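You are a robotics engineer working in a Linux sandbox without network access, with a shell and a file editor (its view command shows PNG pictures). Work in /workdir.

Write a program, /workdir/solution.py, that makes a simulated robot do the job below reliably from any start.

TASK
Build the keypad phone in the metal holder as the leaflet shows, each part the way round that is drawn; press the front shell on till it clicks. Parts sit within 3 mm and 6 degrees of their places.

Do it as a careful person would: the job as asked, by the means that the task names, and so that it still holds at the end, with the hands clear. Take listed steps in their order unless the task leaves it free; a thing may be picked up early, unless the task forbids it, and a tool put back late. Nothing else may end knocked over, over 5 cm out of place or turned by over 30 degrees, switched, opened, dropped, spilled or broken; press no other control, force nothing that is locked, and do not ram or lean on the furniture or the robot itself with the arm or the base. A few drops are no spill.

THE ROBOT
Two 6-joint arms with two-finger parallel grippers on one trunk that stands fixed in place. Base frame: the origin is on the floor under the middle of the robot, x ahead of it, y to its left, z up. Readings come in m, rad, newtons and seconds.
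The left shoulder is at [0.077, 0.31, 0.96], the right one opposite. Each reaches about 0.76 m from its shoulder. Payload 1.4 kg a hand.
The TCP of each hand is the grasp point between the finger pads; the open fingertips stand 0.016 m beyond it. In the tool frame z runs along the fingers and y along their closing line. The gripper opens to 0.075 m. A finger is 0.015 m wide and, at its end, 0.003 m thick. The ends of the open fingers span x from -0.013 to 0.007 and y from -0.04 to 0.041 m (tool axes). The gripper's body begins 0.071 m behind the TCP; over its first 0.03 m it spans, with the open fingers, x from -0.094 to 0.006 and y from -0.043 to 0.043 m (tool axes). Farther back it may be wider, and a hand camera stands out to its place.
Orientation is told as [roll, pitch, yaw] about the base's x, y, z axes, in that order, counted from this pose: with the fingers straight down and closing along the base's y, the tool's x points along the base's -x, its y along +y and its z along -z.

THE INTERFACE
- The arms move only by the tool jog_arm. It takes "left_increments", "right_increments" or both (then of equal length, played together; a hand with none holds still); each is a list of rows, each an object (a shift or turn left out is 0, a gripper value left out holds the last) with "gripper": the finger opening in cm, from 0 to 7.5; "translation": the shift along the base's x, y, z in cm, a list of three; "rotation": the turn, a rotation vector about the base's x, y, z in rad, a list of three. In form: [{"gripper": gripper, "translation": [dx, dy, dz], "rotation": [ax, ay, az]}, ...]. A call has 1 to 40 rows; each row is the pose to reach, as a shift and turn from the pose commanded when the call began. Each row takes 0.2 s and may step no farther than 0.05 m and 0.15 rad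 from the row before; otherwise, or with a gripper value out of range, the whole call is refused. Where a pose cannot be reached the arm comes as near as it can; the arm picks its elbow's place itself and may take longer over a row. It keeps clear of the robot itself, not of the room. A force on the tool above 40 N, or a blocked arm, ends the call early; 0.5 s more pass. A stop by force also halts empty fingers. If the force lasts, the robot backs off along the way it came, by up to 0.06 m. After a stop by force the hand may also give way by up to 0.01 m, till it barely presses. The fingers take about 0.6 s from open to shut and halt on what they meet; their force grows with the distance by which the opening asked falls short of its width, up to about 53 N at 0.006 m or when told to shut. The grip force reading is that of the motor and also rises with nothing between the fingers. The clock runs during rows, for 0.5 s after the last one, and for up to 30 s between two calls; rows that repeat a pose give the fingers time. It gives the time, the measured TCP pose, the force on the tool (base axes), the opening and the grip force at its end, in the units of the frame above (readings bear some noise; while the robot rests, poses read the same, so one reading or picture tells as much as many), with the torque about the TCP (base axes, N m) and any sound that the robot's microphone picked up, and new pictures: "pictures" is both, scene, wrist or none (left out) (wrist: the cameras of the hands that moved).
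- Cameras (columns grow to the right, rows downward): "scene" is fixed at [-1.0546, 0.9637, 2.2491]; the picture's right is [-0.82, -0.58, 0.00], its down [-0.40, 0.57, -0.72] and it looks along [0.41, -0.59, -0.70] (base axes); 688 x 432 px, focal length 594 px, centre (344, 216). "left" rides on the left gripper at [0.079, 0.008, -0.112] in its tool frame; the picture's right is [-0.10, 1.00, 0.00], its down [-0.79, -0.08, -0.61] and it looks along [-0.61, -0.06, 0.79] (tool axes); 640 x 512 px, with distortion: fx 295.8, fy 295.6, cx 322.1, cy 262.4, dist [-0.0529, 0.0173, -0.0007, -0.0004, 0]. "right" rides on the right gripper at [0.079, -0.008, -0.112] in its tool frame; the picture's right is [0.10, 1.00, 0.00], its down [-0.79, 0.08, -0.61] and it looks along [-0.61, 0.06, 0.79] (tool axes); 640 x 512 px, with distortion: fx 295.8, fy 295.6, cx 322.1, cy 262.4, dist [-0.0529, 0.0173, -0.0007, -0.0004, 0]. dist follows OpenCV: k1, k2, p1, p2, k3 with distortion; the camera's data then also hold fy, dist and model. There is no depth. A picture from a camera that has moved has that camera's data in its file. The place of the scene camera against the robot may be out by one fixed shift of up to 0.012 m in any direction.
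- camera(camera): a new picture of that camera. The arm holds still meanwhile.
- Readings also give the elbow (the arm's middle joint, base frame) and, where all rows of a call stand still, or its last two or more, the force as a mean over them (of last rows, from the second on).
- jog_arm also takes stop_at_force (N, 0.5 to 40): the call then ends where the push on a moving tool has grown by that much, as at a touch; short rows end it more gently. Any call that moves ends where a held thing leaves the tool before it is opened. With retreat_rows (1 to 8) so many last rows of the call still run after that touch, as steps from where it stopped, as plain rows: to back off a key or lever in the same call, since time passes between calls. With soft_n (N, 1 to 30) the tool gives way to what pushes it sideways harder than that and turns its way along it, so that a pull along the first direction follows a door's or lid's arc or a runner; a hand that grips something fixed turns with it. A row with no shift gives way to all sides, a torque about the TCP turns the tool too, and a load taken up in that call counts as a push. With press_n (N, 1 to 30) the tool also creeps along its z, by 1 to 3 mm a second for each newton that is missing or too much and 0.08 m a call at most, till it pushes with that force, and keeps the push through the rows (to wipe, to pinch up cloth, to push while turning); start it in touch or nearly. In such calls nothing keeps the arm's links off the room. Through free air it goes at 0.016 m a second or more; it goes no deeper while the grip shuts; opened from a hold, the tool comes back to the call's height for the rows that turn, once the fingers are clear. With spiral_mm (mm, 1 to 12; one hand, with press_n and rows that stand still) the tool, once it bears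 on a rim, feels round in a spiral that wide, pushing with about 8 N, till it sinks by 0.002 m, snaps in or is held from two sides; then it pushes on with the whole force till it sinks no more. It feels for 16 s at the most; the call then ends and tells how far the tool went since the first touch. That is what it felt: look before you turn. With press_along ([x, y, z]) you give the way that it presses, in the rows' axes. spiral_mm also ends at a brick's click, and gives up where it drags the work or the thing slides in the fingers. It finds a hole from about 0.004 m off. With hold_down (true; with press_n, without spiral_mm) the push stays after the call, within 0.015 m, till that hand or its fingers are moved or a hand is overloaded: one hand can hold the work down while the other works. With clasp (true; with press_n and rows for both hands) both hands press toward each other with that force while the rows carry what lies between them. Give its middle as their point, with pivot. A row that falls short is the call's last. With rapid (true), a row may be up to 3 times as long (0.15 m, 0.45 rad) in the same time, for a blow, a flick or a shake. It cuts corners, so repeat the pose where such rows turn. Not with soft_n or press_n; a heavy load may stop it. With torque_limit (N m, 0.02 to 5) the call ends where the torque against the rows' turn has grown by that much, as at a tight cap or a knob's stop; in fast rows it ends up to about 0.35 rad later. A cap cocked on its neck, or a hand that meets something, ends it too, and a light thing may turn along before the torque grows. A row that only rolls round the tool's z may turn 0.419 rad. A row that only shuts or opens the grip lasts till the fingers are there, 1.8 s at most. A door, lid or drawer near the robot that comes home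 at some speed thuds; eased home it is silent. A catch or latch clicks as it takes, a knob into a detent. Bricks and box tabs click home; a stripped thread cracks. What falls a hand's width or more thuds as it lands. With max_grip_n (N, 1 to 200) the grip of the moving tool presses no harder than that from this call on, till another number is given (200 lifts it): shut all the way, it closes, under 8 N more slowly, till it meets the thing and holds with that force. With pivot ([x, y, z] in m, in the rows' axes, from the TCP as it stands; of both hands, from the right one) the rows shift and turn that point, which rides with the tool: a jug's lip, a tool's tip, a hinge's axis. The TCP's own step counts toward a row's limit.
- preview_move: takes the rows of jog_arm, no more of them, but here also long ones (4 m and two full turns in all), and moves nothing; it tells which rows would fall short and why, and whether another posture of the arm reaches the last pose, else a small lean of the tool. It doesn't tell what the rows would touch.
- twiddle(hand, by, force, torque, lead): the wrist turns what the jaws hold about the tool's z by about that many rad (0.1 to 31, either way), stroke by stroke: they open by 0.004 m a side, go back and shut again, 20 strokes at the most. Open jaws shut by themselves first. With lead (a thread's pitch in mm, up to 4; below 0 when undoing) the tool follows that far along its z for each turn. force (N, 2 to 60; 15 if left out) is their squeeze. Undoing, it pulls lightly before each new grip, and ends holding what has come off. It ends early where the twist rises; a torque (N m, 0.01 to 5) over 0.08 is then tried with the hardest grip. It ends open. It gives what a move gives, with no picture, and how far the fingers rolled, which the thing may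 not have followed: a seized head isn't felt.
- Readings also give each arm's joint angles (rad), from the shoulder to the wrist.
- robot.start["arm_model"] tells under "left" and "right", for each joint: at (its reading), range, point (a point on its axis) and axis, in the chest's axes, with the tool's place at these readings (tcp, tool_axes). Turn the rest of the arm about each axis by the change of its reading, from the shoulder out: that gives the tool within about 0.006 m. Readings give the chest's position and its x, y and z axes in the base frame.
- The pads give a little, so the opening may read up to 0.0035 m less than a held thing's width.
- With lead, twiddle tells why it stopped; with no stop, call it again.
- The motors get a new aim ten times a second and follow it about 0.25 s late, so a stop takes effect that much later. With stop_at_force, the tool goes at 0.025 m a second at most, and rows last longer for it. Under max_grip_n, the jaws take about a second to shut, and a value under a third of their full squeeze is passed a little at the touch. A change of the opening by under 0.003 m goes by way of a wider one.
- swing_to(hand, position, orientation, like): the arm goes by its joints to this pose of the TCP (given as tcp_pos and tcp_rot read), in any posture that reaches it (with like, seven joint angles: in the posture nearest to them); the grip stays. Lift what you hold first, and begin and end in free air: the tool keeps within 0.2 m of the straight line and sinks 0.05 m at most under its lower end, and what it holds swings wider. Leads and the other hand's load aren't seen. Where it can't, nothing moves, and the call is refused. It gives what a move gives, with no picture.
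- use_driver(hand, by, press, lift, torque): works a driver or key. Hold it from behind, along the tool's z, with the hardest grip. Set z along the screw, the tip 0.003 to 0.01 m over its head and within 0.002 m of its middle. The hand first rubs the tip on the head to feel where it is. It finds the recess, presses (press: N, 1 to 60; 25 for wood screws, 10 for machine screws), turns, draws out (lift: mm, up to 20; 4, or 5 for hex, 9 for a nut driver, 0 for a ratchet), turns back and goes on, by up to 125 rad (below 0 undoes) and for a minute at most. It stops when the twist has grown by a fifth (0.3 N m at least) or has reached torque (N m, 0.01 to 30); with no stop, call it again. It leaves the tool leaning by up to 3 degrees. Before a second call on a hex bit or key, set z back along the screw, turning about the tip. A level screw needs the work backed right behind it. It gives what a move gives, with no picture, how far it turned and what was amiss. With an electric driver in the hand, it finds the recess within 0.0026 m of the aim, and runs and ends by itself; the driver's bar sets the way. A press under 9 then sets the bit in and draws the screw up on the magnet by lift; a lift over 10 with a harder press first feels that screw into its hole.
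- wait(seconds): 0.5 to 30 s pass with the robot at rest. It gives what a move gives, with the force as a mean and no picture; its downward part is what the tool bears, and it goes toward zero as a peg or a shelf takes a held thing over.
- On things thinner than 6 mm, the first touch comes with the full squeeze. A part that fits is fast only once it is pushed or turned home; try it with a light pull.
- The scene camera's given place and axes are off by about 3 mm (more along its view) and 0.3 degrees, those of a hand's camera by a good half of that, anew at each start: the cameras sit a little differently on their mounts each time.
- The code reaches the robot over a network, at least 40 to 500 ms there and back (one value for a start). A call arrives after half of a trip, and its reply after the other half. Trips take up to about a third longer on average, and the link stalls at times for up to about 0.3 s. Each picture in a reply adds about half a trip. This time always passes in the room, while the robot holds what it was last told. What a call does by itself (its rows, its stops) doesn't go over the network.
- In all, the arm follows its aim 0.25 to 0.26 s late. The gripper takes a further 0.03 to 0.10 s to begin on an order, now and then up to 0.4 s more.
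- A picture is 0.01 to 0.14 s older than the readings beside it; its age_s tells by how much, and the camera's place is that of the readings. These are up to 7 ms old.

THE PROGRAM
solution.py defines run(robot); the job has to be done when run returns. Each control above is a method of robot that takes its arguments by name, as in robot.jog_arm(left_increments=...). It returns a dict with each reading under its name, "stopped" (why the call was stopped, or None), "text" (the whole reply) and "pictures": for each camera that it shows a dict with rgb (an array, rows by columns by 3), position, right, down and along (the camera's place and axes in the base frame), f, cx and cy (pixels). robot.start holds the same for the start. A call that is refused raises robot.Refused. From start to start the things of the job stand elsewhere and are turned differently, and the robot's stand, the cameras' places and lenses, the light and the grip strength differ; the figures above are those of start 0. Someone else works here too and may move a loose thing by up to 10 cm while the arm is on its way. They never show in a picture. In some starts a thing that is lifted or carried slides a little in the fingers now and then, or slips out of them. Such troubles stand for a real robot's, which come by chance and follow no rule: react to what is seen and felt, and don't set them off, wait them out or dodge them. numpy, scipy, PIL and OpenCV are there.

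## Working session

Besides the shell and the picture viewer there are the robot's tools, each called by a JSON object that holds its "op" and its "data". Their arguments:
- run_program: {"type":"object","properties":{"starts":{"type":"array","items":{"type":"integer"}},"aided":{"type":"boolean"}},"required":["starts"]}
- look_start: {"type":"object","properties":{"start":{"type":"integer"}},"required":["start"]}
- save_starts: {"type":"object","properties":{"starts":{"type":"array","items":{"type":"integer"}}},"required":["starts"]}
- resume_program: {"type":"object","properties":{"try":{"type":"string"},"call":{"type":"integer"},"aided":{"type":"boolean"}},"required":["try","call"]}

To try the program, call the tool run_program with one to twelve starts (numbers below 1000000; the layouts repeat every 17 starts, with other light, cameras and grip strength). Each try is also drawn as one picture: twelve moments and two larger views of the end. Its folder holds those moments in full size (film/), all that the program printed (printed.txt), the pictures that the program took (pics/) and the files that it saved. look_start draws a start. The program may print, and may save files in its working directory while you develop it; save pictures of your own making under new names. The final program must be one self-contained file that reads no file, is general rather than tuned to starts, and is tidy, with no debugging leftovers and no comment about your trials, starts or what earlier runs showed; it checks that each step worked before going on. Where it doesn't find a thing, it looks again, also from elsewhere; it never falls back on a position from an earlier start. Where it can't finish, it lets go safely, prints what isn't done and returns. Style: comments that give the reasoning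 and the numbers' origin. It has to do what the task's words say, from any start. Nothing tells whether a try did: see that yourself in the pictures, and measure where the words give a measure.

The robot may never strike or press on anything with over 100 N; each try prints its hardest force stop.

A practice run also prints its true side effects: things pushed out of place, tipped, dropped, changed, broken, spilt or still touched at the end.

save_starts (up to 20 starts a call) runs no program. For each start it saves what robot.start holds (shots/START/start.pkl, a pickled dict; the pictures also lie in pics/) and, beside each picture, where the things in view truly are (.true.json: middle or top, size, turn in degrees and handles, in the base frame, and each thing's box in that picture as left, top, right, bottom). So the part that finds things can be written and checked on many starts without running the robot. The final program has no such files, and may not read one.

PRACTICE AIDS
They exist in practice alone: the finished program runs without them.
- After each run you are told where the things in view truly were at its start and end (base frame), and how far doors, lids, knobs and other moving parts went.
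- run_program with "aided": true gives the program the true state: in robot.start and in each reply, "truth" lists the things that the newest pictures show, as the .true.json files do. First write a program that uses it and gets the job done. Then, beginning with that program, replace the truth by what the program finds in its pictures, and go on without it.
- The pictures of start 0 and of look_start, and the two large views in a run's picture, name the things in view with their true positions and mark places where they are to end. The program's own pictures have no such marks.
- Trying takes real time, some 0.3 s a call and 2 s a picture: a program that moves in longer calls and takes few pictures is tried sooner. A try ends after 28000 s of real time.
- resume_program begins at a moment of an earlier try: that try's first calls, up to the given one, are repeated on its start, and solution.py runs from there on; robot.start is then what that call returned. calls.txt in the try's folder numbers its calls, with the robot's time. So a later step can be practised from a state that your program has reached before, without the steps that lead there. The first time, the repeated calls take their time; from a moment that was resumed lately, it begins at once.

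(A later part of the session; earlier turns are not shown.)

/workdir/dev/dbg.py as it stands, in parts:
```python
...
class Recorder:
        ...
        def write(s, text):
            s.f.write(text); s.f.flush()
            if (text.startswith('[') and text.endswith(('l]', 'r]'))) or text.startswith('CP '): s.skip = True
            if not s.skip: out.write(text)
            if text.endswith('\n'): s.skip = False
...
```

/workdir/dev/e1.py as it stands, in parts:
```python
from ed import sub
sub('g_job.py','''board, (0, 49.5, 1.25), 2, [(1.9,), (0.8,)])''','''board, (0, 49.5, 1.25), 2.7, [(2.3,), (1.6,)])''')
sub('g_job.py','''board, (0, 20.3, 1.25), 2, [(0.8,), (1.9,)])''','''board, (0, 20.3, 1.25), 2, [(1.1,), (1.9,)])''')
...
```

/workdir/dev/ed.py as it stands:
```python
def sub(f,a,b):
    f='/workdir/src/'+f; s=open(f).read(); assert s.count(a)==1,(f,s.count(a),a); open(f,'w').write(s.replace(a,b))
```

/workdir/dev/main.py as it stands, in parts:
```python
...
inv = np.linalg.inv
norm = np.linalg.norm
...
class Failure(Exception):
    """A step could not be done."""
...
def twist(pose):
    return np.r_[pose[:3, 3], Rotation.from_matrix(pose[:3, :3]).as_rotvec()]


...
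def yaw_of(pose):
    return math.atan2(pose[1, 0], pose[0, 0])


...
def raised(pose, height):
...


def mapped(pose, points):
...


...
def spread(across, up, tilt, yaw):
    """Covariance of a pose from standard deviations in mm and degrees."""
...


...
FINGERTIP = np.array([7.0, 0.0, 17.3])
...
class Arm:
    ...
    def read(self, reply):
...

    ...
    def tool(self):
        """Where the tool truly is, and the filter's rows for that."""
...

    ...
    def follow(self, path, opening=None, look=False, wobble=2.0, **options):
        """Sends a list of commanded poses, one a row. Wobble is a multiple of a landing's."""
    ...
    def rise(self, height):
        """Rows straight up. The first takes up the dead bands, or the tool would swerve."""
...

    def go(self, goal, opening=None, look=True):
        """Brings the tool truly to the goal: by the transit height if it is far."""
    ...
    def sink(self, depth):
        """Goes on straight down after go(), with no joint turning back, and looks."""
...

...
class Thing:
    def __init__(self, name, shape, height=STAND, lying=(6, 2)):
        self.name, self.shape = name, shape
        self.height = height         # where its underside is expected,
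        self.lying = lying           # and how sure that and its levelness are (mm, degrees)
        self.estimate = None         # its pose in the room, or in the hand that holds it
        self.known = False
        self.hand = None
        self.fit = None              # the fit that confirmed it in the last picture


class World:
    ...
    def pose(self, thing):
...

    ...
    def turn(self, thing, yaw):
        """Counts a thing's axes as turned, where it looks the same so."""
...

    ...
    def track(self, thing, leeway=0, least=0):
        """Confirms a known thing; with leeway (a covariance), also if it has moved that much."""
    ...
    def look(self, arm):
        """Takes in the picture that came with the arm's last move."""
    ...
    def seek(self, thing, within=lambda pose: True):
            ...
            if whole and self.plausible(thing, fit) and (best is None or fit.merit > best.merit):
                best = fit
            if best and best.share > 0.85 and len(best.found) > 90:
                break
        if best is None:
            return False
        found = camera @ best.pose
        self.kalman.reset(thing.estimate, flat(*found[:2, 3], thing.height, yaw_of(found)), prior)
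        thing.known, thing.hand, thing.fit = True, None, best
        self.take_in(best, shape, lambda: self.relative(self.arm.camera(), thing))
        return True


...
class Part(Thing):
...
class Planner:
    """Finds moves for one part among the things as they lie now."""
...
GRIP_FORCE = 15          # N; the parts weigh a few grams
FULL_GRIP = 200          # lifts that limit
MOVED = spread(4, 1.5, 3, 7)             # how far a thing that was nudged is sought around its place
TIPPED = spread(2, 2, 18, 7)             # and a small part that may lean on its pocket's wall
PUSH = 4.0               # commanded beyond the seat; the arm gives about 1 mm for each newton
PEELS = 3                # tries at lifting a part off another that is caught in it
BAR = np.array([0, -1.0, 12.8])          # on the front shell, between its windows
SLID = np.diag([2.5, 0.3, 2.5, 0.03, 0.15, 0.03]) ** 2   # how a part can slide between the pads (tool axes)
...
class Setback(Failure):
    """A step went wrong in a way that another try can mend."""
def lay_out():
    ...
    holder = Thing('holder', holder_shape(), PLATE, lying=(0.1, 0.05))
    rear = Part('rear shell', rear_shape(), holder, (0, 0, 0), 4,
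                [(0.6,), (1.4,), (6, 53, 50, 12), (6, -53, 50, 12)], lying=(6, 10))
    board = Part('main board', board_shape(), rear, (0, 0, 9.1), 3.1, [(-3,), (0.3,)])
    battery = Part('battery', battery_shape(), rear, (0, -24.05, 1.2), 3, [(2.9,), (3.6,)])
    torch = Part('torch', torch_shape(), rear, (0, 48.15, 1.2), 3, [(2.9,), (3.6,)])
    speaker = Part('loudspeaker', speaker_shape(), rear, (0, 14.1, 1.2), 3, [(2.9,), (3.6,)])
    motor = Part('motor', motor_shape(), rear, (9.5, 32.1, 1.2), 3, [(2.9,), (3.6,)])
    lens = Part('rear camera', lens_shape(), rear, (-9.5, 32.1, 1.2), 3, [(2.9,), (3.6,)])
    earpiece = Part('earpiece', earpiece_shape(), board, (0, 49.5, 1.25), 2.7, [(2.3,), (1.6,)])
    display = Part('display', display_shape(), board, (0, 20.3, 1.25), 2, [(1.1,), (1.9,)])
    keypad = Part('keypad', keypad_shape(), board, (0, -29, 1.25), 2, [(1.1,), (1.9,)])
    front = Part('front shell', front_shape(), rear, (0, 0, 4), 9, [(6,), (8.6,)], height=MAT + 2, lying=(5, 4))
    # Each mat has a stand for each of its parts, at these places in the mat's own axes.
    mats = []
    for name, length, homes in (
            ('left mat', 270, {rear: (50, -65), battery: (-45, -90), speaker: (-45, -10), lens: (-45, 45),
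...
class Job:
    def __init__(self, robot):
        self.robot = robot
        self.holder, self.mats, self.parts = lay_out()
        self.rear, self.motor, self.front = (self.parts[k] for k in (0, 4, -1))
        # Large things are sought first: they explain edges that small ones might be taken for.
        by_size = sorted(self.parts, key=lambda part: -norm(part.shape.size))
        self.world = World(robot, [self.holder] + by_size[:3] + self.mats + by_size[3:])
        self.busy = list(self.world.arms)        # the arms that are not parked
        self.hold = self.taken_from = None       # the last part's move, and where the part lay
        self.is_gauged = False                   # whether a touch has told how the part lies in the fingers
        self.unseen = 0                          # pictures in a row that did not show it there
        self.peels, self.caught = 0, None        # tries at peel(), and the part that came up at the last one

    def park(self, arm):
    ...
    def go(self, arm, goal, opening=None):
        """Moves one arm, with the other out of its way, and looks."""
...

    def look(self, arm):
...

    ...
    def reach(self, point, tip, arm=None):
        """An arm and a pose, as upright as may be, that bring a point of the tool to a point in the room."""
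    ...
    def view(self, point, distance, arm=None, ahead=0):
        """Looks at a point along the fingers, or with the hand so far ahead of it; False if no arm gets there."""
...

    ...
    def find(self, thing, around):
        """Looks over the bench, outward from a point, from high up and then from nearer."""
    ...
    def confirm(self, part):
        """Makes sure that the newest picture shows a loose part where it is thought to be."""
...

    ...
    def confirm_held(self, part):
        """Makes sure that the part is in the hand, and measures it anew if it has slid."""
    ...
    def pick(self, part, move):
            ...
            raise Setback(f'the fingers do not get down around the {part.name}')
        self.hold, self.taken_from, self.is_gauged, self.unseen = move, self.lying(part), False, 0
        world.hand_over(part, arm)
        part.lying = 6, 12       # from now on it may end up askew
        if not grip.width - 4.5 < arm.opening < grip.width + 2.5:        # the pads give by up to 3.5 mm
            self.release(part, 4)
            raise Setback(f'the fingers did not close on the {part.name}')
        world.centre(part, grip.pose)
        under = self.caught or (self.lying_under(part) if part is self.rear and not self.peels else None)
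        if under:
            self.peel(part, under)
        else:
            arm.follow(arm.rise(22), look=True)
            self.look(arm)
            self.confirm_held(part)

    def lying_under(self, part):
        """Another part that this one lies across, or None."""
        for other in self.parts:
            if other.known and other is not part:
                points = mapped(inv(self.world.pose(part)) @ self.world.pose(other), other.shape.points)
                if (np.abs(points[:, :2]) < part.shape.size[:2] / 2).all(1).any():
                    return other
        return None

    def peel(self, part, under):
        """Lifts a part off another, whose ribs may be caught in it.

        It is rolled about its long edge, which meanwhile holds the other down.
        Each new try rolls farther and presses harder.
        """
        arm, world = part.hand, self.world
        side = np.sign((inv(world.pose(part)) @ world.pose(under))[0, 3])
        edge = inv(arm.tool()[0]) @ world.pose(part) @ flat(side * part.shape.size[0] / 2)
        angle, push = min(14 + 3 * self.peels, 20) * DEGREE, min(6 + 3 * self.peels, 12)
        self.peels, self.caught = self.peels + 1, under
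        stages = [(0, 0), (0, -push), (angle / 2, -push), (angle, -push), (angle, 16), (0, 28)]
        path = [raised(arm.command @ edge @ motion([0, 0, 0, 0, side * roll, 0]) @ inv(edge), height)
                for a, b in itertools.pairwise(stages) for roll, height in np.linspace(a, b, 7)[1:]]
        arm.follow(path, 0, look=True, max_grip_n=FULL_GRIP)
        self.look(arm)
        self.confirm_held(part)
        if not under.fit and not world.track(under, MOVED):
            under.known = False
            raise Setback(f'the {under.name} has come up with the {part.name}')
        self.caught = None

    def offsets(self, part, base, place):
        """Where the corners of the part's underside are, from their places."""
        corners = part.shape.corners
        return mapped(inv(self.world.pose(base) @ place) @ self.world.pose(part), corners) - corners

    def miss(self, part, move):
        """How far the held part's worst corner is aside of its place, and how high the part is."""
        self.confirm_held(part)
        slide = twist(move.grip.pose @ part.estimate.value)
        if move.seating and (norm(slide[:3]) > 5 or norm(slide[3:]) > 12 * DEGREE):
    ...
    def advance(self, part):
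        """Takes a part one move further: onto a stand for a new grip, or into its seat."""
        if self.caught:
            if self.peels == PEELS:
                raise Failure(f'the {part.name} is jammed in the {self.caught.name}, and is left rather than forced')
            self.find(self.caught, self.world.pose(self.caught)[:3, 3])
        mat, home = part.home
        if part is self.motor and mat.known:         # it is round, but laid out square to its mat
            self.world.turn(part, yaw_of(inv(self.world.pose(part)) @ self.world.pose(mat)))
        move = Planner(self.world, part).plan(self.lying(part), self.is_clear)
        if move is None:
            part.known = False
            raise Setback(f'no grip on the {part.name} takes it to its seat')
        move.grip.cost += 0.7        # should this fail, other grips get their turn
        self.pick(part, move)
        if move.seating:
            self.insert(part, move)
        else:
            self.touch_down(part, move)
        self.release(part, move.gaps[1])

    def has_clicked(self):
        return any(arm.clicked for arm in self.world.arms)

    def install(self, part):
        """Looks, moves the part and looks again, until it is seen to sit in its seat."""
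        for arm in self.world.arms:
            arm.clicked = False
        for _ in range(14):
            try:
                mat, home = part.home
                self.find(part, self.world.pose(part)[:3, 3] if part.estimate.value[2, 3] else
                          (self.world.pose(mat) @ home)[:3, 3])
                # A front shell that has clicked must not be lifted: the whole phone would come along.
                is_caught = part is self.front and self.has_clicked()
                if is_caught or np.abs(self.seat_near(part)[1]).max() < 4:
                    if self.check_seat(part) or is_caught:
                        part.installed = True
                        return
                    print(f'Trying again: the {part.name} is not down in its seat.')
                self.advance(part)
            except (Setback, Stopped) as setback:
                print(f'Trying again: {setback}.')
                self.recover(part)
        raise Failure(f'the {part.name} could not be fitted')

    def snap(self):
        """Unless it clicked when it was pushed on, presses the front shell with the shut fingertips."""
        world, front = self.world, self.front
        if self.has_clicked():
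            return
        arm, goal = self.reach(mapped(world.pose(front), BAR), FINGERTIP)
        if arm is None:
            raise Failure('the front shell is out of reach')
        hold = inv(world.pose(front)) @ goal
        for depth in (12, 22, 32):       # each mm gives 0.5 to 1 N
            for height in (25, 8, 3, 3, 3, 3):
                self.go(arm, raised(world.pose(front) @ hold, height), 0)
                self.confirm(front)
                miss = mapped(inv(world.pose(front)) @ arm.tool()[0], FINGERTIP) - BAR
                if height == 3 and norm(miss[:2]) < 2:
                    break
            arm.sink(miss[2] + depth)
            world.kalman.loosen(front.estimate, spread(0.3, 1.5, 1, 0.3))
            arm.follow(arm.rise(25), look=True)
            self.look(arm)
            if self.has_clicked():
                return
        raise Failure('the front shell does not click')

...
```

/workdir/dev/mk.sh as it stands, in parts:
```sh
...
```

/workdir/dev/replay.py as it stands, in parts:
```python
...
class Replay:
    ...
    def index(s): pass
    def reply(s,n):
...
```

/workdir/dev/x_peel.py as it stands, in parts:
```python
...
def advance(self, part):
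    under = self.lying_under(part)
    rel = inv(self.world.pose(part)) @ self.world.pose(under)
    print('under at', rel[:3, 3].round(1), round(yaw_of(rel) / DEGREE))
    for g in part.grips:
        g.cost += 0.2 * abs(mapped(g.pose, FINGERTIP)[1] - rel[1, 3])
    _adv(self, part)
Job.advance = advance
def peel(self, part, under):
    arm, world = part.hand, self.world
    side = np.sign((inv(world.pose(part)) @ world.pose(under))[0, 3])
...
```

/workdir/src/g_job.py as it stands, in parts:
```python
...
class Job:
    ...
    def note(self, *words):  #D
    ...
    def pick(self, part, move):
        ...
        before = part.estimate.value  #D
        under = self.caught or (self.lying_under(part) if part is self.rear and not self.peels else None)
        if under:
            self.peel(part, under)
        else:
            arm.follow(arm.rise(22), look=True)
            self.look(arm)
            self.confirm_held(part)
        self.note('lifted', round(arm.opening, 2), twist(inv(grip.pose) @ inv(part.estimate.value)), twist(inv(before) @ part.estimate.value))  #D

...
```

```bash
cd /workdir/dev && cat t_plan.py; grep -h "PLAN motor" ../runs/04[059]*/notes.txt ../runs/03[789]*/notes.txt | cut -c1-120
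```

```text
"""t_plan.py [layouts]: the moves that the planner would choose, from true poses"""
import sys,os; from replay import *; import dbg; from dbg import *
class R:
    class Refused(Exception): pass
def things(k):
    T={}
    for f in glob.glob(f'/workdir/shots/{k}/pics/*.true.json'):
        for t in json.load(open(f))['things']: T[NAMES.get(t['name'],t['name'])]=t
    return T
def setup(k):
    r=R(); r.start=pickle.load(open(f'/workdir/shots/{k}/start.pkl','rb')); r.n=0; job=Job(r); w=job.world; T=things(k)
    def put(t,p): t.estimate.value=p; t.known=True
    def pose(n,z): t=T[n]; return flat(1000*t['centre'][0],1000*t['centre'][1],z,(t['yaw']-(0))*DEGREE)
    m=T['mended phone']['centre'] if 'mended phone' in T else None
    b=T['brown mailer left inner wall']['centre'] if m is None else None
    put(job.holder,flat(1000*m[0]+50,1000*m[1]+340,PLATE,-math.pi/2) if m else flat(1000*b[0]+50,1000*b[1]+461,PLATE,-math.pi/2))
    P={p.name:p for p in job.parts}
    for mat,n in zip(job.mats,('torch','keypad')):
        put(mat,pose(n,STAND)@flat(yaw=-math.pi/2*(n=='torch'))@inv(P[n].home[1]))
    for p in job.parts:
        turn={'battery':2,'display':2,'torch':1,'loudspeaker':1}.get(p.name,0)
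        put(p,pose(p.name,MAT if p is job.front else 1000*T[p.name]['centre'][2]-6) if p in(job.rear,job.front) else w.pose(p.home[0])@p.home[1]@flat(yaw=turn*math.pi/2))
    def is_clear(arm,goal):
        return CLEAR(arm,goal)

    return job
CLEAR=lambda arm,goal:True
if __name__=='__main__':
  for k in map(int,sys.argv[1:]) if sys.argv[1:] else range(17):
    job=setup(k); w=job.world; out=[]
    for p in job.parts:
        s=''
        for i in range(4):
            start=w.pose(p); m=Planner(w,p).plan(start,CLEAR)
            if m is None: s+=' NONE'; break
            end=w.pose(m.base)@m.place; e=[m.arm.chain.inverse(raised(x@m.grip.pose,5))[2] for x in(start,end)]
            s+=f' {m.arm.side[0]}{round(m.grip.lean/DEGREE)}/{min(e):.2f}'+('' if m.cost<6 else f'({m.cost:.0f})'); p.estimate.value=end
            if m.seating: break
        p.estimate.value=w.pose(p.parent)@p.seats[0]; out.append(p.name[:3]+s)
    print(k,w.pose(job.holder)[:2,3].round(),' |'.join(out),flush=True)
[110 322s l] PLAN motor left lean 20 tip 2.9 width 12.0 gaps (4.5, 4.5) to rear shell 0 yaw -5 cost 1.7 | holder:0.97/2 
[143 417s l] PLAN motor left lean 10 tip 2.9 width 12.0 gaps (4.5, 4.5) to rear shell 0 yaw -2 cost 0.9 | holder:0.98/1 
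[113 331s l] PLAN motor left lean 10 tip 2.9 width 12.0 gaps (4.5, 4.5) to rear shell 0 yaw 0 cost 0.8 | holder:1.00/0 f
[135 441s l] PLAN motor left lean 25 tip 2.9 width 12.0 gaps (4.5, 4.5) to rear shell 0 yaw -1 cost 7.0 | holder:0.95/2 
[226 586s l] PLAN motor left lean 20 tip 2.9 width 12.0 gaps (4.5, 4.5) to rear shell 0 yaw -1 cost 1.5 | holder:0.98/2 
[125 353s l] PLAN motor left lean 10 tip 2.9 width 12.0 gaps (4.5, 4.5) to rear shell 0 yaw 0 cost 0.8 | holder:0.99/1 f
[179 477s l] PLAN motor left lean 20 tip 2.9 width 12.0 gaps (4.5, 4.5) to rear shell 0 yaw 0 cost 1.6 | holder:0.98/1 f
[127 364s l] PLAN motor left lean 10 tip 2.9 width 12.0 gaps (4.5, 4.5) to rear shell 0 yaw 4 cost 0.9 | holder:0.98/0 f
[188 576s l] PLAN motor left lean 20 tip 2.9 width 12.0 gaps (4.5, 4.5) to battery 0 yaw -90 cost 0.9 | holder:0.94/1 fr
[206 632s l] PLAN motor right lean 10 tip 2.9 width 12.0 gaps (4.5, 4.5) to rear shell 0 yaw 0 cost 0.9 | holder:0.95/2 
[204 674s r] PLAN motor left lean 30 tip 2.9 width 12.0 gaps (4.5, 4.5) to rear shell 0 yaw 2 cost 12.6 | holder:0.97/2 
[107 307s l] PLAN motor left lean 10 tip 2.9 width 12.0 gaps (4.5, 4.5) to rear shell 0 yaw 0 cost 0.8 | holder:0.98/0 f
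[120 371s l] PLAN motor left lean 10 tip 2.9 width 12.0 gaps (4.5, 4.5) to rear shell 0 yaw 2 cost 1.1 | holder:0.99/3 f
[107 291s l] PLAN motor left lean 10 tip 2.9 width 12.0 gaps (4.5, 4.5) to rear shell 0 yaw 0 cost 0.8 | holder:1.00/0 f
[149 439s l] PLAN motor left lean 20 tip 2.9 width 12.0 gaps (4.5, 4.5) to battery 0 yaw -1 cost 0.8 | holder:0.94/0 fro
[168 496s l] PLAN motor right lean 20 tip 2.9 width 12.0 gaps (4.5, 4.5) to rear shell -90 yaw 89 cost 2.8 | holder:0.97
[110 334s l] PLAN motor left lean 20 tip 2.9 width 12.0 gaps (4.5, 4.5) to rear shell 0 yaw -5 cost 1.9 | holder:0.95/2 
[119 355s l] PLAN motor left lean 20 tip 3.6 width 12.0 gaps (4.5, 4.5) to rear shell 0 yaw -5 cost 1.9 | holder:0.77/1 
[132 408s l] PLAN motor left lean 10 tip 2.9 width 12.0 gaps (4.5, 4.5) to rear shell 0 yaw -2 cost 0.9 | holder:0.98/13
[171 466s l] PLAN motor left lean 25 tip 2.9 width 12.0 gaps (4.5, 4.5) to rear shell 0 yaw 3 cost 3.0 | holder:0.93/3 f
[139 430s l] PLAN motor left lean 10 tip 2.9 width 12.0 gaps (4.5, 4.5) to rear shell 0 yaw 4 cost 0.9 | holder:0.99/3 f
[180 508s l] PLAN motor left lean 10 tip 2.9 width 12.0 gaps (4.5, 4.5) to rear shell 0 yaw 0 cost 0.8 | holder:0.98/2 f
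[117 398s l] PLAN motor left lean 10 tip 2.9 width 12.0 gaps (4.5, 4.5) to rear shell -90 yaw 1 cost 0.9 | holder:0.99/1
[130 365s l] PLAN motor left lean 10 tip 2.9 width 12.0 gaps (4.5, 4.5) to rear shell -90 yaw 1 cost 0.9 | holder:0.98/1
[156 431s l] PLAN motor left lean 10 tip 2.9 width 12.0 gaps (4.5, 4.5) to rear shell 0 yaw 6 cost 0.9 | holder:0.99/1 f
[145 435s l] PLAN motor left lean 20 tip 2.9 width 12.0 gaps (4.5, 4.5) to battery 0 yaw -1 cost 0.8 | holder:0.95/3 rea
[162 483s l] PLAN motor right lean 20 tip 2.9 width 12.0 gaps (4.5, 4.5) to rear shell -90 yaw 89 cost 2.8 | holder:1.00
[171 476s l] PLAN motor left lean 25 tip 2.9 width 12.0 gaps (4.5, 4.5) to rear shell 0 yaw 0 cost 3.0 | holder:0.99/1 r
[177 498s l] PLAN motor left lean 20 tip 2.9 width 12.0 gaps (4.5, 4.5) to battery 0 yaw -89 cost 0.9 | holder:0.93/0 fr
[196 553s l] PLAN motor right lean 10 tip 2.9 width 12.0 gaps (4.5, 4.5) to rear shell 0 yaw 1 cost 0.9 | holder:0.98/1 
[178 518s l] PLAN motor left lean 30 tip 2.9 width 12.0 gaps (4.5, 4.5) to rear shell 0 yaw 2 cost 11.2 | holder:0.91/3 
[211 601s l] PLAN motor right lean 25 tip 2.9 width 12.0 gaps (4.5, 4.5) to rear shell 0 yaw 2 cost 3.0 | holder:0.94/4 
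[111 318s l] PLAN motor left lean 10 tip 2.9 width 12.0 gaps (4.5, 4.5) to rear shell 0 yaw 0 cost 0.8 | holder:1.00/1 f
```

```bash
cd /workdir/dev && cp -r ../src /tmp/src_049 && python - <<'E'
from ed import sub
import re
g='g_job.py'
sub(g,"""FULL_GRIP = 200          # lifts that limit
""","")
sub(g,"""PEELS = 3                # tries at lifting a part off another that is caught in it
""","")
sub(g,"""        self.peels, self.caught = 0, None        # tries at peel(), and the part that came up at the last one
""","""        self.caught = []                         # for each failed lift of the rear shell, what came up with it
""")
s=open('/workdir/src/'+g).read()
a=s.index("        under = self.caught or (self.lying_under"); b=s.index("        self.note('lifted'")
s=s[:a]+"""        under = self.lying_under(part)
        arm.follow(arm.rise(22), look=True)
        self.look(arm)
        self.confirm_held(part)
        if under and not under.fit and not world.track(under, MOVED):
            under.known = False
            self.caught.append(under)
            raise Setback(f'the {under.name} has come up with the {part.name}')
"""+s[b:]
a=s.index("    def lying_under(self, part):"); b=s.index("    def offsets(self")
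s=s[:a]+'''    def lying_under(self, part):
        """Another part that this one lies across, or None. Only the rear shell is left lying about."""
        for other in self.parts if part is self.rear else ():
            if other.known and other is not part:
                points = mapped(inv(self.world.pose(part)) @ self.world.pose(other), other.shape.points)
                if (np.abs(points[:, :2]) < part.shape.size[:2] / 2).all(1).any():
                    return other
        return None

    def press(self, part, point, depth):
        """Presses on a point of a part with the shut fingertips, and lifts them again."""
        world = self.world
        arm, goal = self.reach(mapped(world.pose(part), point), FINGERTIP)
        if arm is None:
            raise Setback(f'the {part.name} is out of reach')
        hold = inv(world.pose(part)) @ goal
        for height in (40, 10, 4, 4, 4, 4):
            self.go(arm, raised(world.pose(part) @ hold, height), 0)
            self.confirm(part)
            miss = mapped(inv(world.pose(part)) @ arm.tool()[0], FINGERTIP) - point
            self.note('over', miss)  #D
            if height == 4 and norm(miss[:2]) < 2:
                break
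        arm.sink(miss[2] + depth)
        self.note('PRESS', depth, arm.clicked, arm.reply[arm.side + '_ft_force'])  #D
        arm.follow(arm.rise(35), look=True)
        return arm

    def loosen(self, part, under):
        """A part that lies across another may be wedged on its ribs. A light tap on the lower one can free it."""
        world, over = self.world, inv(self.world.pose(part)) @ self.world.pose(under)

        def clearance(point):
            return (np.abs(mapped(over, point)[:2]) - part.shape.size[:2] / 2).max()

        # These points are over the stand, so the lower part does not tip.
        point = max((np.array([0, share, 1]) * under.shape.size for share in (-0.27, 0.27)), key=clearance)
        if clearance(point) > 14:        # room for the fingers
            arm = self.press(under, point, PUSH)
            world.kalman.loosen(part.estimate, spread(1, 2, 4, 1))
            world.kalman.loosen(under.estimate, spread(0.5, 0.5, 2, 0.5))
            self.look(arm)
            self.view(world.pose(part)[:3, 3], 65, arm)
            self.confirm(part)
            self.note('TAPPED', twist(inv(world.pose(under)) @ world.pose(part)))  #D

'''+s[b:]
a=s.index("        if self.caught:\n"); b=s.index("        move = Planner(self.world, part).plan")
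s=s[:a]+"""        if part is self.rear and self.caught:
            under = self.caught[-1]
            if len(self.caught) > 1:
                raise Failure(f'the {part.name} is jammed in the {under.name}, and is left rather than forced')
            self.find(under, self.world.pose(under)[:3, 3])
        if under := self.lying_under(part):
            self.loosen(part, under)
        mat, home = part.home
        if part is self.motor and mat.known and part.is_newly_found:     # it is round, but laid out square to its mat
            self.world.turn(part, yaw_of(inv(self.world.pose(part)) @ self.world.pose(mat)))
        part.is_newly_found = False
"""+s[b:]
a=s.index("        arm, goal = self.reach(mapped(world.pose(front), BAR), FINGERTIP)"); b=s.index("        raise Failure('the front shell does not click')")
s=s[:a]+"""        for depth in (12, 22, 32):       # each mm gives 0.5 to 1 N
            arm = self.press(front, BAR, depth)
            world.kalman.loosen(front.estimate, spread(0.3, 1.5, 1, 0.3))
            self.look(arm)
            self.note('after', twist(inv(world.pose(front.parent) @ front.seats[0]) @ world.pose(front)))  #D
            if self.has_clicked():
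                return
"""+s[b:]
open('/workdir/src/'+g,'w').write(s)
sub(g,"""    lens = Part('rear camera'""","""    motor.seats = motor.seats[:1]        # nothing shows its way round, so it keeps the one it is laid out in
    lens = Part('rear camera'""")
sub('e_world.py',"""        self.known = False
        self.hand = None
""","""        self.known = self.is_newly_found = False
        self.hand = None
""")
sub('e_world.py',"""        thing.known, thing.hand, thing.fit = True, None, best
""","""        thing.known = thing.is_newly_found = True
        thing.hand, thing.fit = None, best
""")
E
cd ..; bash dev/mk.sh; awk 'length>120' dev/main.py; cd dev; python t_plan.py 0 1 2 5 7 9 13 | tr '|' '\n' | grep "mot\|^[0-9]" | tr '\n' ' '
```

```text
0 [505. -20.] rea r25/0.90 l25/0.95  mot l20/0.94 r25/1.04  1 [505.  80.] rea l20/0.96 l10/0.99  mot l20/0.87  2 [405. -70.] rea r15/1.56  mot l20/0.90  5 [455. -20.] rea r10/1.11  mot l20/0.90  7 [455. 130.] rea l10/1.52 l10/1.52  mot l10/1.18  9 [505. -20.] rea r20/1.07  mot l30/0.86(8)  13 [355.  30.] rea l20/1.88  mot l10/1.52  
```

```bash
cd /workdir/dev && python - <<'E'
from ed import sub
g='g_job.py'
sub(g,"""        mat, home = part.home
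        if part is self.motor and mat.known and part.is_newly_found:     # it is round, but laid out square to its mat
            self.world.turn(part, yaw_of(inv(self.world.pose(part)) @ self.world.pose(mat)))
        part.is_newly_found = False
""","")
sub(g,"""                          (self.world.pose(mat) @ home)[:3, 3])
""","""                          (self.world.pose(mat) @ home)[:3, 3])
                if part is self.motor and part.is_newly_found:
                    self.square_motor()
""")
sub(g,"""    def has_clicked(self):
""","""    def square_motor(self):
        \"\"\"The motor is round. On its stand it counts as square to the mat, and elsewhere to the phone.\"\"\"
        world, motor = self.world, self.motor
        mat, home = motor.home
        on_stand = mat.known and norm((world.pose(mat) @ home - world.pose(motor))[:2, 3]) < 10
        world.turn(motor, yaw_of(inv(world.pose(motor)) @ world.pose(mat if on_stand else motor.parent)))
        motor.is_newly_found = False

    def has_clicked(self):
""")
E
cd ..; bash dev/mk.sh; awk 'length>120' dev/main.py; cat > dev/x_first.py <<'E'

_install = Job.install
def install(self, part):
    if part is not self.rear: raise Failure('stop')
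    _install(self, part)
Job.install = install
E
cat dev/x_first.py >> solution.py
```

```text
(no output)
```

{"op": "run_program", "data": {"starts": [252,269,286,303]}}

```text
start 252: the program ran to its end; ended at 158 s after 48 calls; force stops 0; side effects: none; picture: runs/053_start252/film.png
truly, at the start (base frame, m): rear shell middle [0.311, -0.122, 0.758], turned -137.0 degrees; small battery middle [0.3, 0.171, 0.755], turned 92.0 degrees; loudspeaker middle [0.38, 0.174, 0.755], turned 2.0 degrees; rear camera middle [0.435, 0.176, 0.755], turned -88.0 degrees; vibration motor middle [0.49, 0.178, 0.755], turned -88.0 degrees; torch module middle [0.453, 0.091, 0.755], turned 2.0 degrees; main board middle [0.296, -0.154, 0.754], turned -88.0 degrees; display module middle [0.28, -0.249, 0.754], turned 92.0 degrees; earpiece middle [0.355, -0.247, 0.754], turned -88.0 degrees; keypad middle [0.435, -0.244, 0.756], turned -88.0 degrees; front shell middle [0.468, -0.18, 0.75], turned 97.0 degrees; parts rest middle [0.378, -0.201, 0.746], turned -88.0 degrees; mended phone middle [0.305, -0.36, 0.748], turned -86.0 degrees; boxed charger middle [0.445, -0.36, 0.749], turned -95.0 degrees; brown mailer left inner wall middle [0.305, -0.481, 0.741], turned to -0.0 degrees (shut 90.0, open 0.0); parts rest middle [0.392, 0.129, 0.746], turned -88.0 degrees
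truly, at the end (base frame, m): rear shell middle [0.355, -0.02, 0.756], turned -90.0 degrees; small battery middle [0.3, 0.171, 0.755], turned 92.0 degrees; loudspeaker middle [0.38, 0.174, 0.755], turned 2.0 degrees; rear camera middle [0.435, 0.176, 0.755], turned -88.0 degrees; torch module middle [0.453, 0.091, 0.755], turned 2.0 degrees; main board middle [0.296, -0.154, 0.754], turned -88.0 degrees; display module middle [0.28, -0.249, 0.754], turned 92.0 degrees; earpiece middle [0.355, -0.247, 0.754], turned -88.0 degrees; keypad middle [0.435, -0.244, 0.756], turned -88.0 degrees; front shell middle [0.468, -0.18, 0.75], turned 97.0 degrees; brown mailer left inner wall middle [0.305, -0.481, 0.741], turned to -0.0 degrees (shut 90.0, open 0.0); mended phone middle [0.305, -0.36, 0.748], turned -86.0 degrees; brown mailer left wall top middle [0.305, -0.513, 0.741], turned to -0.0 degrees (shut 90.0, open 0.0); brown mailer left outer wall middle [0.305, -0.545, 0.741], turned to -0.0 degrees (shut 90.0, open 0.0); brown mailer left front ear middle [0.226, -0.555, 0.741], turned to -0.0 degrees (shut 90.0, open 0.0); brown mailer left back ear middle [0.384, -0.555, 0.741], turned to 0.0 degrees (shut 90.0, open 0.0)
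truly, parts that move: brown mailer left inner wall turns from 90 (shut) to 0 (open) degrees: -0 at the start, -0 to -0 on the way, -0 at the end; brown mailer left wall top turns from 90 (shut) to 0 (open) degrees: -0 at the start, -0 to -0 on the way, -0 at the end; brown mailer left outer wall turns from 90 (shut) to 0 (open) degrees: -0 at the start, -0 to -0 on the way, -0 at the end; brown mailer left front ear turns from 90 (shut) to 0 (open) degrees: -0 at the start, -0 to -0 on the way, -0 at the end; brown mailer left back ear turns from 90 (shut) to 0 (open) degrees: 0 at the start, 0 to 0 on the way, 0 at the end
Giving up: stop. Not done: fitting the battery, fitting the torch, fitting the loudspeaker, fitting the motor, fitting the rear camera, fitting the main board, fitting the earpiece, fitting the display, fitting the keypad, fitting the front shell, pressing the front shell on.
real seconds 174

start 269: the program ran to its end; ended at 152 s after 48 calls; force stops 0; side effects: none; picture: runs/053_start269/film.png
truly, at the start (base frame, m): rear shell middle [0.311, -0.122, 0.758], turned -137.0 degrees; small battery middle [0.3, 0.171, 0.755], turned 92.0 degrees; loudspeaker middle [0.38, 0.174, 0.755], turned 2.0 degrees; rear camera middle [0.435, 0.176, 0.755], turned -88.0 degrees; vibration motor middle [0.49, 0.178, 0.755], turned -88.0 degrees; torch module middle [0.453, 0.091, 0.755], turned 2.0 degrees; main board middle [0.296, -0.154, 0.754], turned -88.0 degrees; display module middle [0.28, -0.249, 0.754], turned 92.0 degrees; earpiece middle [0.355, -0.247, 0.754], turned -88.0 degrees; keypad middle [0.435, -0.244, 0.756], turned -88.0 degrees; front shell middle [0.468, -0.18, 0.75], turned 97.0 degrees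; parts rest middle [0.378, -0.201, 0.746], turned -88.0 degrees; mended phone middle [0.305, -0.36, 0.748], turned -86.0 degrees; boxed charger middle [0.445, -0.36, 0.749], turned -95.0 degrees; brown mailer left inner wall middle [0.305, -0.481, 0.741], turned to -0.0 degrees (shut 90.0, open 0.0); brown mailer left wall top middle [0.305, -0.513, 0.741], turned to -0.0 degrees (shut 90.0, open 0.0)
truly, at the end (base frame, m): rear shell middle [0.355, -0.02, 0.756], turned -90.0 degrees; small battery middle [0.3, 0.171, 0.755], turned 92.0 degrees; loudspeaker middle [0.38, 0.174, 0.755], turned 2.0 degrees; rear camera middle [0.435, 0.176, 0.755], turned -88.0 degrees; vibration motor middle [0.49, 0.178, 0.755], turned -88.0 degrees; torch module middle [0.453, 0.091, 0.755], turned 2.0 degrees; main board middle [0.296, -0.154, 0.754], turned -88.0 degrees; display module middle [0.28, -0.249, 0.754], turned 92.0 degrees; earpiece middle [0.355, -0.247, 0.754], turned -88.0 degrees; keypad middle [0.435, -0.244, 0.756], turned -88.0 degrees; front shell middle [0.468, -0.18, 0.75], turned 97.0 degrees; mended phone middle [0.305, -0.36, 0.748], turned -86.0 degrees; brown mailer left inner wall middle [0.305, -0.481, 0.741], turned to -0.0 degrees (shut 90.0, open 0.0); brown mailer left wall top middle [0.305, -0.513, 0.741], turned to -0.0 degrees (shut 90.0, open 0.0); brown mailer left outer wall middle [0.305, -0.545, 0.741], turned to -0.0 degrees (shut 90.0, open 0.0); brown mailer left front ear middle [0.226, -0.555, 0.741], turned to -0.0 degrees (shut 90.0, open 0.0)
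truly, parts that move: brown mailer left inner wall turns from 90 (shut) to 0 (open) degrees: -0 at the start, -0 to -0 on the way, -0 at the end; brown mailer left wall top turns from 90 (shut) to 0 (open) degrees: -0 at the start, -0 to -0 on the way, -0 at the end; brown mailer left outer wall turns from 90 (shut) to 0 (open) degrees: -0 at the start, -0 to -0 on the way, -0 at the end; brown mailer left back ear turns from 90 (shut) to 0 (open) degrees: 0 at the start, 0 to 0 on the way, 0 at the end; brown mailer left lid wing turns from 90 (shut) to 0 (open) degrees: 0 at the start, 0 to 0 on the way, 0 at the end; brown mailer left front ear turns from 90 (shut) to 0 (open) degrees: -0 at the start, -0 to -0 on the way, -0 at the end
Giving up: stop. Not done: fitting the battery, fitting the torch, fitting the loudspeaker, fitting the motor, fitting the rear camera, fitting the main board, fitting the earpiece, fitting the display, fitting the keypad, fitting the front shell, pressing the front shell on.
real seconds 175

start 286: the program ran to its end; ended at 149 s after 44 calls; force stops 0; side effects: none; picture: runs/053_start286/film.png
truly, at the start (base frame, m): rear shell middle [0.311, -0.122, 0.758], turned -137.0 degrees; small battery middle [0.3, 0.171, 0.755], turned 92.0 degrees; loudspeaker middle [0.38, 0.174, 0.755], turned 2.0 degrees; rear camera middle [0.435, 0.176, 0.755], turned -88.0 degrees; vibration motor middle [0.49, 0.178, 0.755], turned -88.0 degrees; torch module middle [0.453, 0.091, 0.755], turned 2.0 degrees; main board middle [0.296, -0.154, 0.754], turned -88.0 degrees; display module middle [0.28, -0.249, 0.754], turned 92.0 degrees; earpiece middle [0.355, -0.247, 0.754], turned -88.0 degrees; keypad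 middle [0.435, -0.244, 0.756], turned -88.0 degrees; front shell middle [0.468, -0.18, 0.75], turned 97.0 degrees; parts rest middle [0.378, -0.201, 0.746], turned -88.0 degrees; mended phone middle [0.305, -0.36, 0.748], turned -86.0 degrees; boxed charger middle [0.445, -0.36, 0.749], turned -95.0 degrees; parts rest middle [0.392, 0.129, 0.746], turned -88.0 degrees; brown mailer left inner wall middle [0.305, -0.481, 0.741], turned to -0.0 degrees (shut 90.0, open 0.0)
truly, at the end (base frame, m): rear shell middle [0.355, -0.02, 0.756], turned -90.0 degrees; small battery middle [0.3, 0.171, 0.755], turned 92.0 degrees; loudspeaker middle [0.38, 0.174, 0.755], turned 2.0 degrees; rear camera middle [0.435, 0.176, 0.755], turned -88.0 degrees; vibration motor middle [0.49, 0.178, 0.755], turned -88.0 degrees; torch module middle [0.453, 0.091, 0.755], turned 2.0 degrees; main board middle [0.296, -0.154, 0.754], turned -88.0 degrees; display module middle [0.28, -0.249, 0.754], turned 92.0 degrees; earpiece middle [0.355, -0.247, 0.754], turned -88.0 degrees; keypad middle [0.435, -0.244, 0.756], turned -88.0 degrees; front shell middle [0.468, -0.18, 0.75], turned 97.0 degrees; mended phone middle [0.305, -0.36, 0.748], turned -86.0 degrees; brown mailer left inner wall middle [0.305, -0.481, 0.741], turned to -0.0 degrees (shut 90.0, open 0.0); brown mailer left wall top middle [0.305, -0.513, 0.741], turned to -0.0 degrees (shut 90.0, open 0.0); brown mailer left outer wall middle [0.305, -0.545, 0.741], turned to -0.0 degrees (shut 90.0, open 0.0); brown mailer left front ear middle [0.226, -0.555, 0.741], turned to -0.0 degrees (shut 90.0, open 0.0)
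truly, parts that move: brown mailer left inner wall turns from 90 (shut) to 0 (open) degrees: -0 at the start, -0 to -0 on the way, -0 at the end; brown mailer left wall top turns from 90 (shut) to 0 (open) degrees: -0 at the start, -0 to -0 on the way, -0 at the end; brown mailer left outer wall turns from 90 (shut) to 0 (open) degrees: -0 at the start, -0 to -0 on the way, -0 at the end; brown mailer left front ear turns from 90 (shut) to 0 (open) degrees: -0 at the start, -0 to -0 on the way, -0 at the end; brown mailer left back ear turns from 90 (shut) to 0 (open) degrees: 0 at the start, 0 to 0 on the way, 0 at the end
Giving up: stop. Not done: fitting the battery, fitting the torch, fitting the loudspeaker, fitting the motor, fitting the rear camera, fitting the main board, fitting the earpiece, fitting the display, fitting the keypad, fitting the front shell, pressing the front shell on.
real seconds 157

start 303: the program ran to its end; ended at 280 s after 82 calls; force stops 0; side effects: none; picture: runs/053_start303/film.png
truly, at the start (base frame, m): rear shell middle [0.311, -0.122, 0.758], turned -137.0 degrees; small battery middle [0.3, 0.171, 0.755], turned 92.0 degrees; loudspeaker middle [0.38, 0.174, 0.755], turned 2.0 degrees; rear camera middle [0.435, 0.176, 0.755], turned -88.0 degrees; vibration motor middle [0.49, 0.178, 0.755], turned -88.0 degrees; torch module middle [0.453, 0.091, 0.755], turned 2.0 degrees; main board middle [0.296, -0.154, 0.754], turned -88.0 degrees; display module middle [0.28, -0.249, 0.754], turned 92.0 degrees; earpiece middle [0.355, -0.247, 0.754], turned -88.0 degrees; keypad middle [0.435, -0.244, 0.756], turned -88.0 degrees; front shell middle [0.468, -0.18, 0.75], turned 97.0 degrees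; parts rest middle [0.378, -0.201, 0.746], turned -88.0 degrees; mended phone middle [0.305, -0.36, 0.748], turned -86.0 degrees; boxed charger middle [0.445, -0.36, 0.749], turned -95.0 degrees; brown mailer left inner wall middle [0.305, -0.481, 0.741], turned to -0.0 degrees (shut 90.0, open 0.0); brown mailer left wall top middle [0.305, -0.513, 0.741], turned to -0.0 degrees (shut 90.0, open 0.0)
truly, at the end (base frame, m): rear shell middle [0.355, -0.02, 0.756], turned -90.0 degrees; small battery middle [0.3, 0.171, 0.755], turned 92.0 degrees; main board middle [0.296, -0.154, 0.754], turned -88.0 degrees; display module middle [0.28, -0.249, 0.754], turned 92.0 degrees; earpiece middle [0.355, -0.247, 0.754], turned -88.0 degrees; keypad middle [0.435, -0.244, 0.756], turned -88.0 degrees; front shell middle [0.468, -0.18, 0.75], turned 97.0 degrees; mended phone middle [0.305, -0.36, 0.748], turned -86.0 degrees; brown mailer left inner wall middle [0.305, -0.481, 0.741], turned to -0.0 degrees (shut 90.0, open 0.0); brown mailer left wall top middle [0.305, -0.513, 0.741], turned to -0.0 degrees (shut 90.0, open 0.0); brown mailer left outer wall middle [0.305, -0.545, 0.741], turned to -0.0 degrees (shut 90.0, open 0.0); brown mailer left front ear middle [0.226, -0.555, 0.741], turned to -0.0 degrees (shut 90.0, open 0.0); brown mailer left back ear middle [0.384, -0.555, 0.741], turned to 0.0 degrees (shut 90.0, open 0.0); boxed charger middle [0.445, -0.36, 0.749], turned -95.0 degrees; brown mailer left lid wing middle [0.465, -0.564, 0.741], turned to 0.0 degrees (shut 90.0, open 0.0); brown mailer middle [0.305, -0.665, 0.741], turned -90.0 degrees
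truly, parts that move: brown mailer left inner wall turns from 90 (shut) to 0 (open) degrees: -0 at the start, -0 to -0 on the way, -0 at the end; brown mailer left wall top turns from 90 (shut) to 0 (open) degrees: -0 at the start, -0 to -0 on the way, -0 at the end; brown mailer left outer wall turns from 90 (shut) to 0 (open) degrees: -0 at the start, -0 to -0 on the way, -0 at the end; brown mailer left back ear turns from 90 (shut) to 0 (open) degrees: 0 at the start, 0 to 0 on the way, 0 at the end; brown mailer left lid wing turns from 90 (shut) to 0 (open) degrees: 0 at the start, 0 to 0 on the way, 0 at the end; brown mailer left front ear turns from 90 (shut) to 0 (open) degrees: -0 at the start, -0 to -0 on the way, -0 at the end
Trying again: stopped in row 1 (right hand): the held thing left the tool; the commanded pose is now the measured one.
Trying again: the rear shell is not where it was.
Giving up: stop. Not done: fitting the battery, fitting the torch, fitting the loudspeaker, fitting the motor, fitting the rear camera, fitting the main board, fitting the earpiece, fitting the display, fitting the keypad, fitting the front shell, pressing the front shell on.
real seconds 299
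```

```bash
cd /workdir && ls && ls src dev && wc -l src/*.py && cat dev/mk.sh && ls runs | tail -12
```

```text
dev
pics
runs
shots
solution.py
src
start0
dev:
addon.py
an11.py
an11b.py
an11c.py
an12.py
an13.py
an13b.py
an13c.py
an14.py
an7.py
ba.py
ba2.pkl
base0.py
calls.py
dbg.py
e1.py
ed.py
eng0.py
fitfinger.py
fitrear.py
jt.py
kin.py
layouts.json
layouts.py
look.py
main.py
mk.sh
mont.py
nt.sh
old.py
ov.py
pics.py
prof.py
replay.py
seekall.sh
t1.py
t_bar.py
t_bend.py
t_cmd.py
t_col.py
t_creep.py
t_crop.py
t_cue.py
t_held.py
t_hold.py
t_land.py
t_len.py
t_model.py
t_plan.py
t_pop.py
t_rel.py
t_seat.py
t_seek.py
t_seek2.py
t_servo.py
t_small.py
t_stands.py
t_survey.py
t_tint.py
t_tip.py
t_track.py
t_var.py
t_view.py
t_z.py
util.py
x_e.py
x_e1.py
x_e2.py
x_e3.py
x_e4.py
x_first.py
x_glide.py
x_hyst.py
x_lib.py
x_only.py
x_peel.py
x_peel2.py
x_plan.py
x_pull.py
x_stop.py
x_tap.py
x_tap_.py
x_two.py
x_upto.py

src:
a_geometry.py
b_shapes.py
c_vision.py
d_arm.py
e_world.py
f_plan.py
g_job.py
   116 src/a_geometry.py
   243 src/b_shapes.py
   242 src/c_vision.py
   327 src/d_arm.py
   257 src/e_world.py
   178 src/f_plan.py
   607 src/g_job.py
  1970 total
#!/bin/bash
# main.py: the clean program; solution.py: the same with debug lines and the recorder
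# mk.sh [final | RUN PART [extra.py]]
cd /workdir; cat src/*.py dev/addon.py > dev/dbg.py; cat src/*.py | grep -v '#D$' > dev/main.py
if [ "$1" = final ]; then cp dev/main.py solution.py
elif [ -n "$1" ]; then f=$(ls /workdir/runs/$1*/cp_$2.pkl); sed "s#^RESUME = None#RESUME = '$f'#" dev/dbg.py > solution.py; grep "^CP $(echo $2 | tr _ ' ')" $(dirname $f)/notes.txt; [ -n "$3" ] && cat dev/$3 >> solution.py
else cp dev/dbg.py solution.py; fi
python -c "import ast;ast.parse(open('solution.py').read());ast.parse(open('dev/main.py').read())"
049_start206
049_start207
049_start208
049_start220
049_start235
050_start235
051_start207
052_start220
053_start252
053_start269
053_start286
053_start303
```

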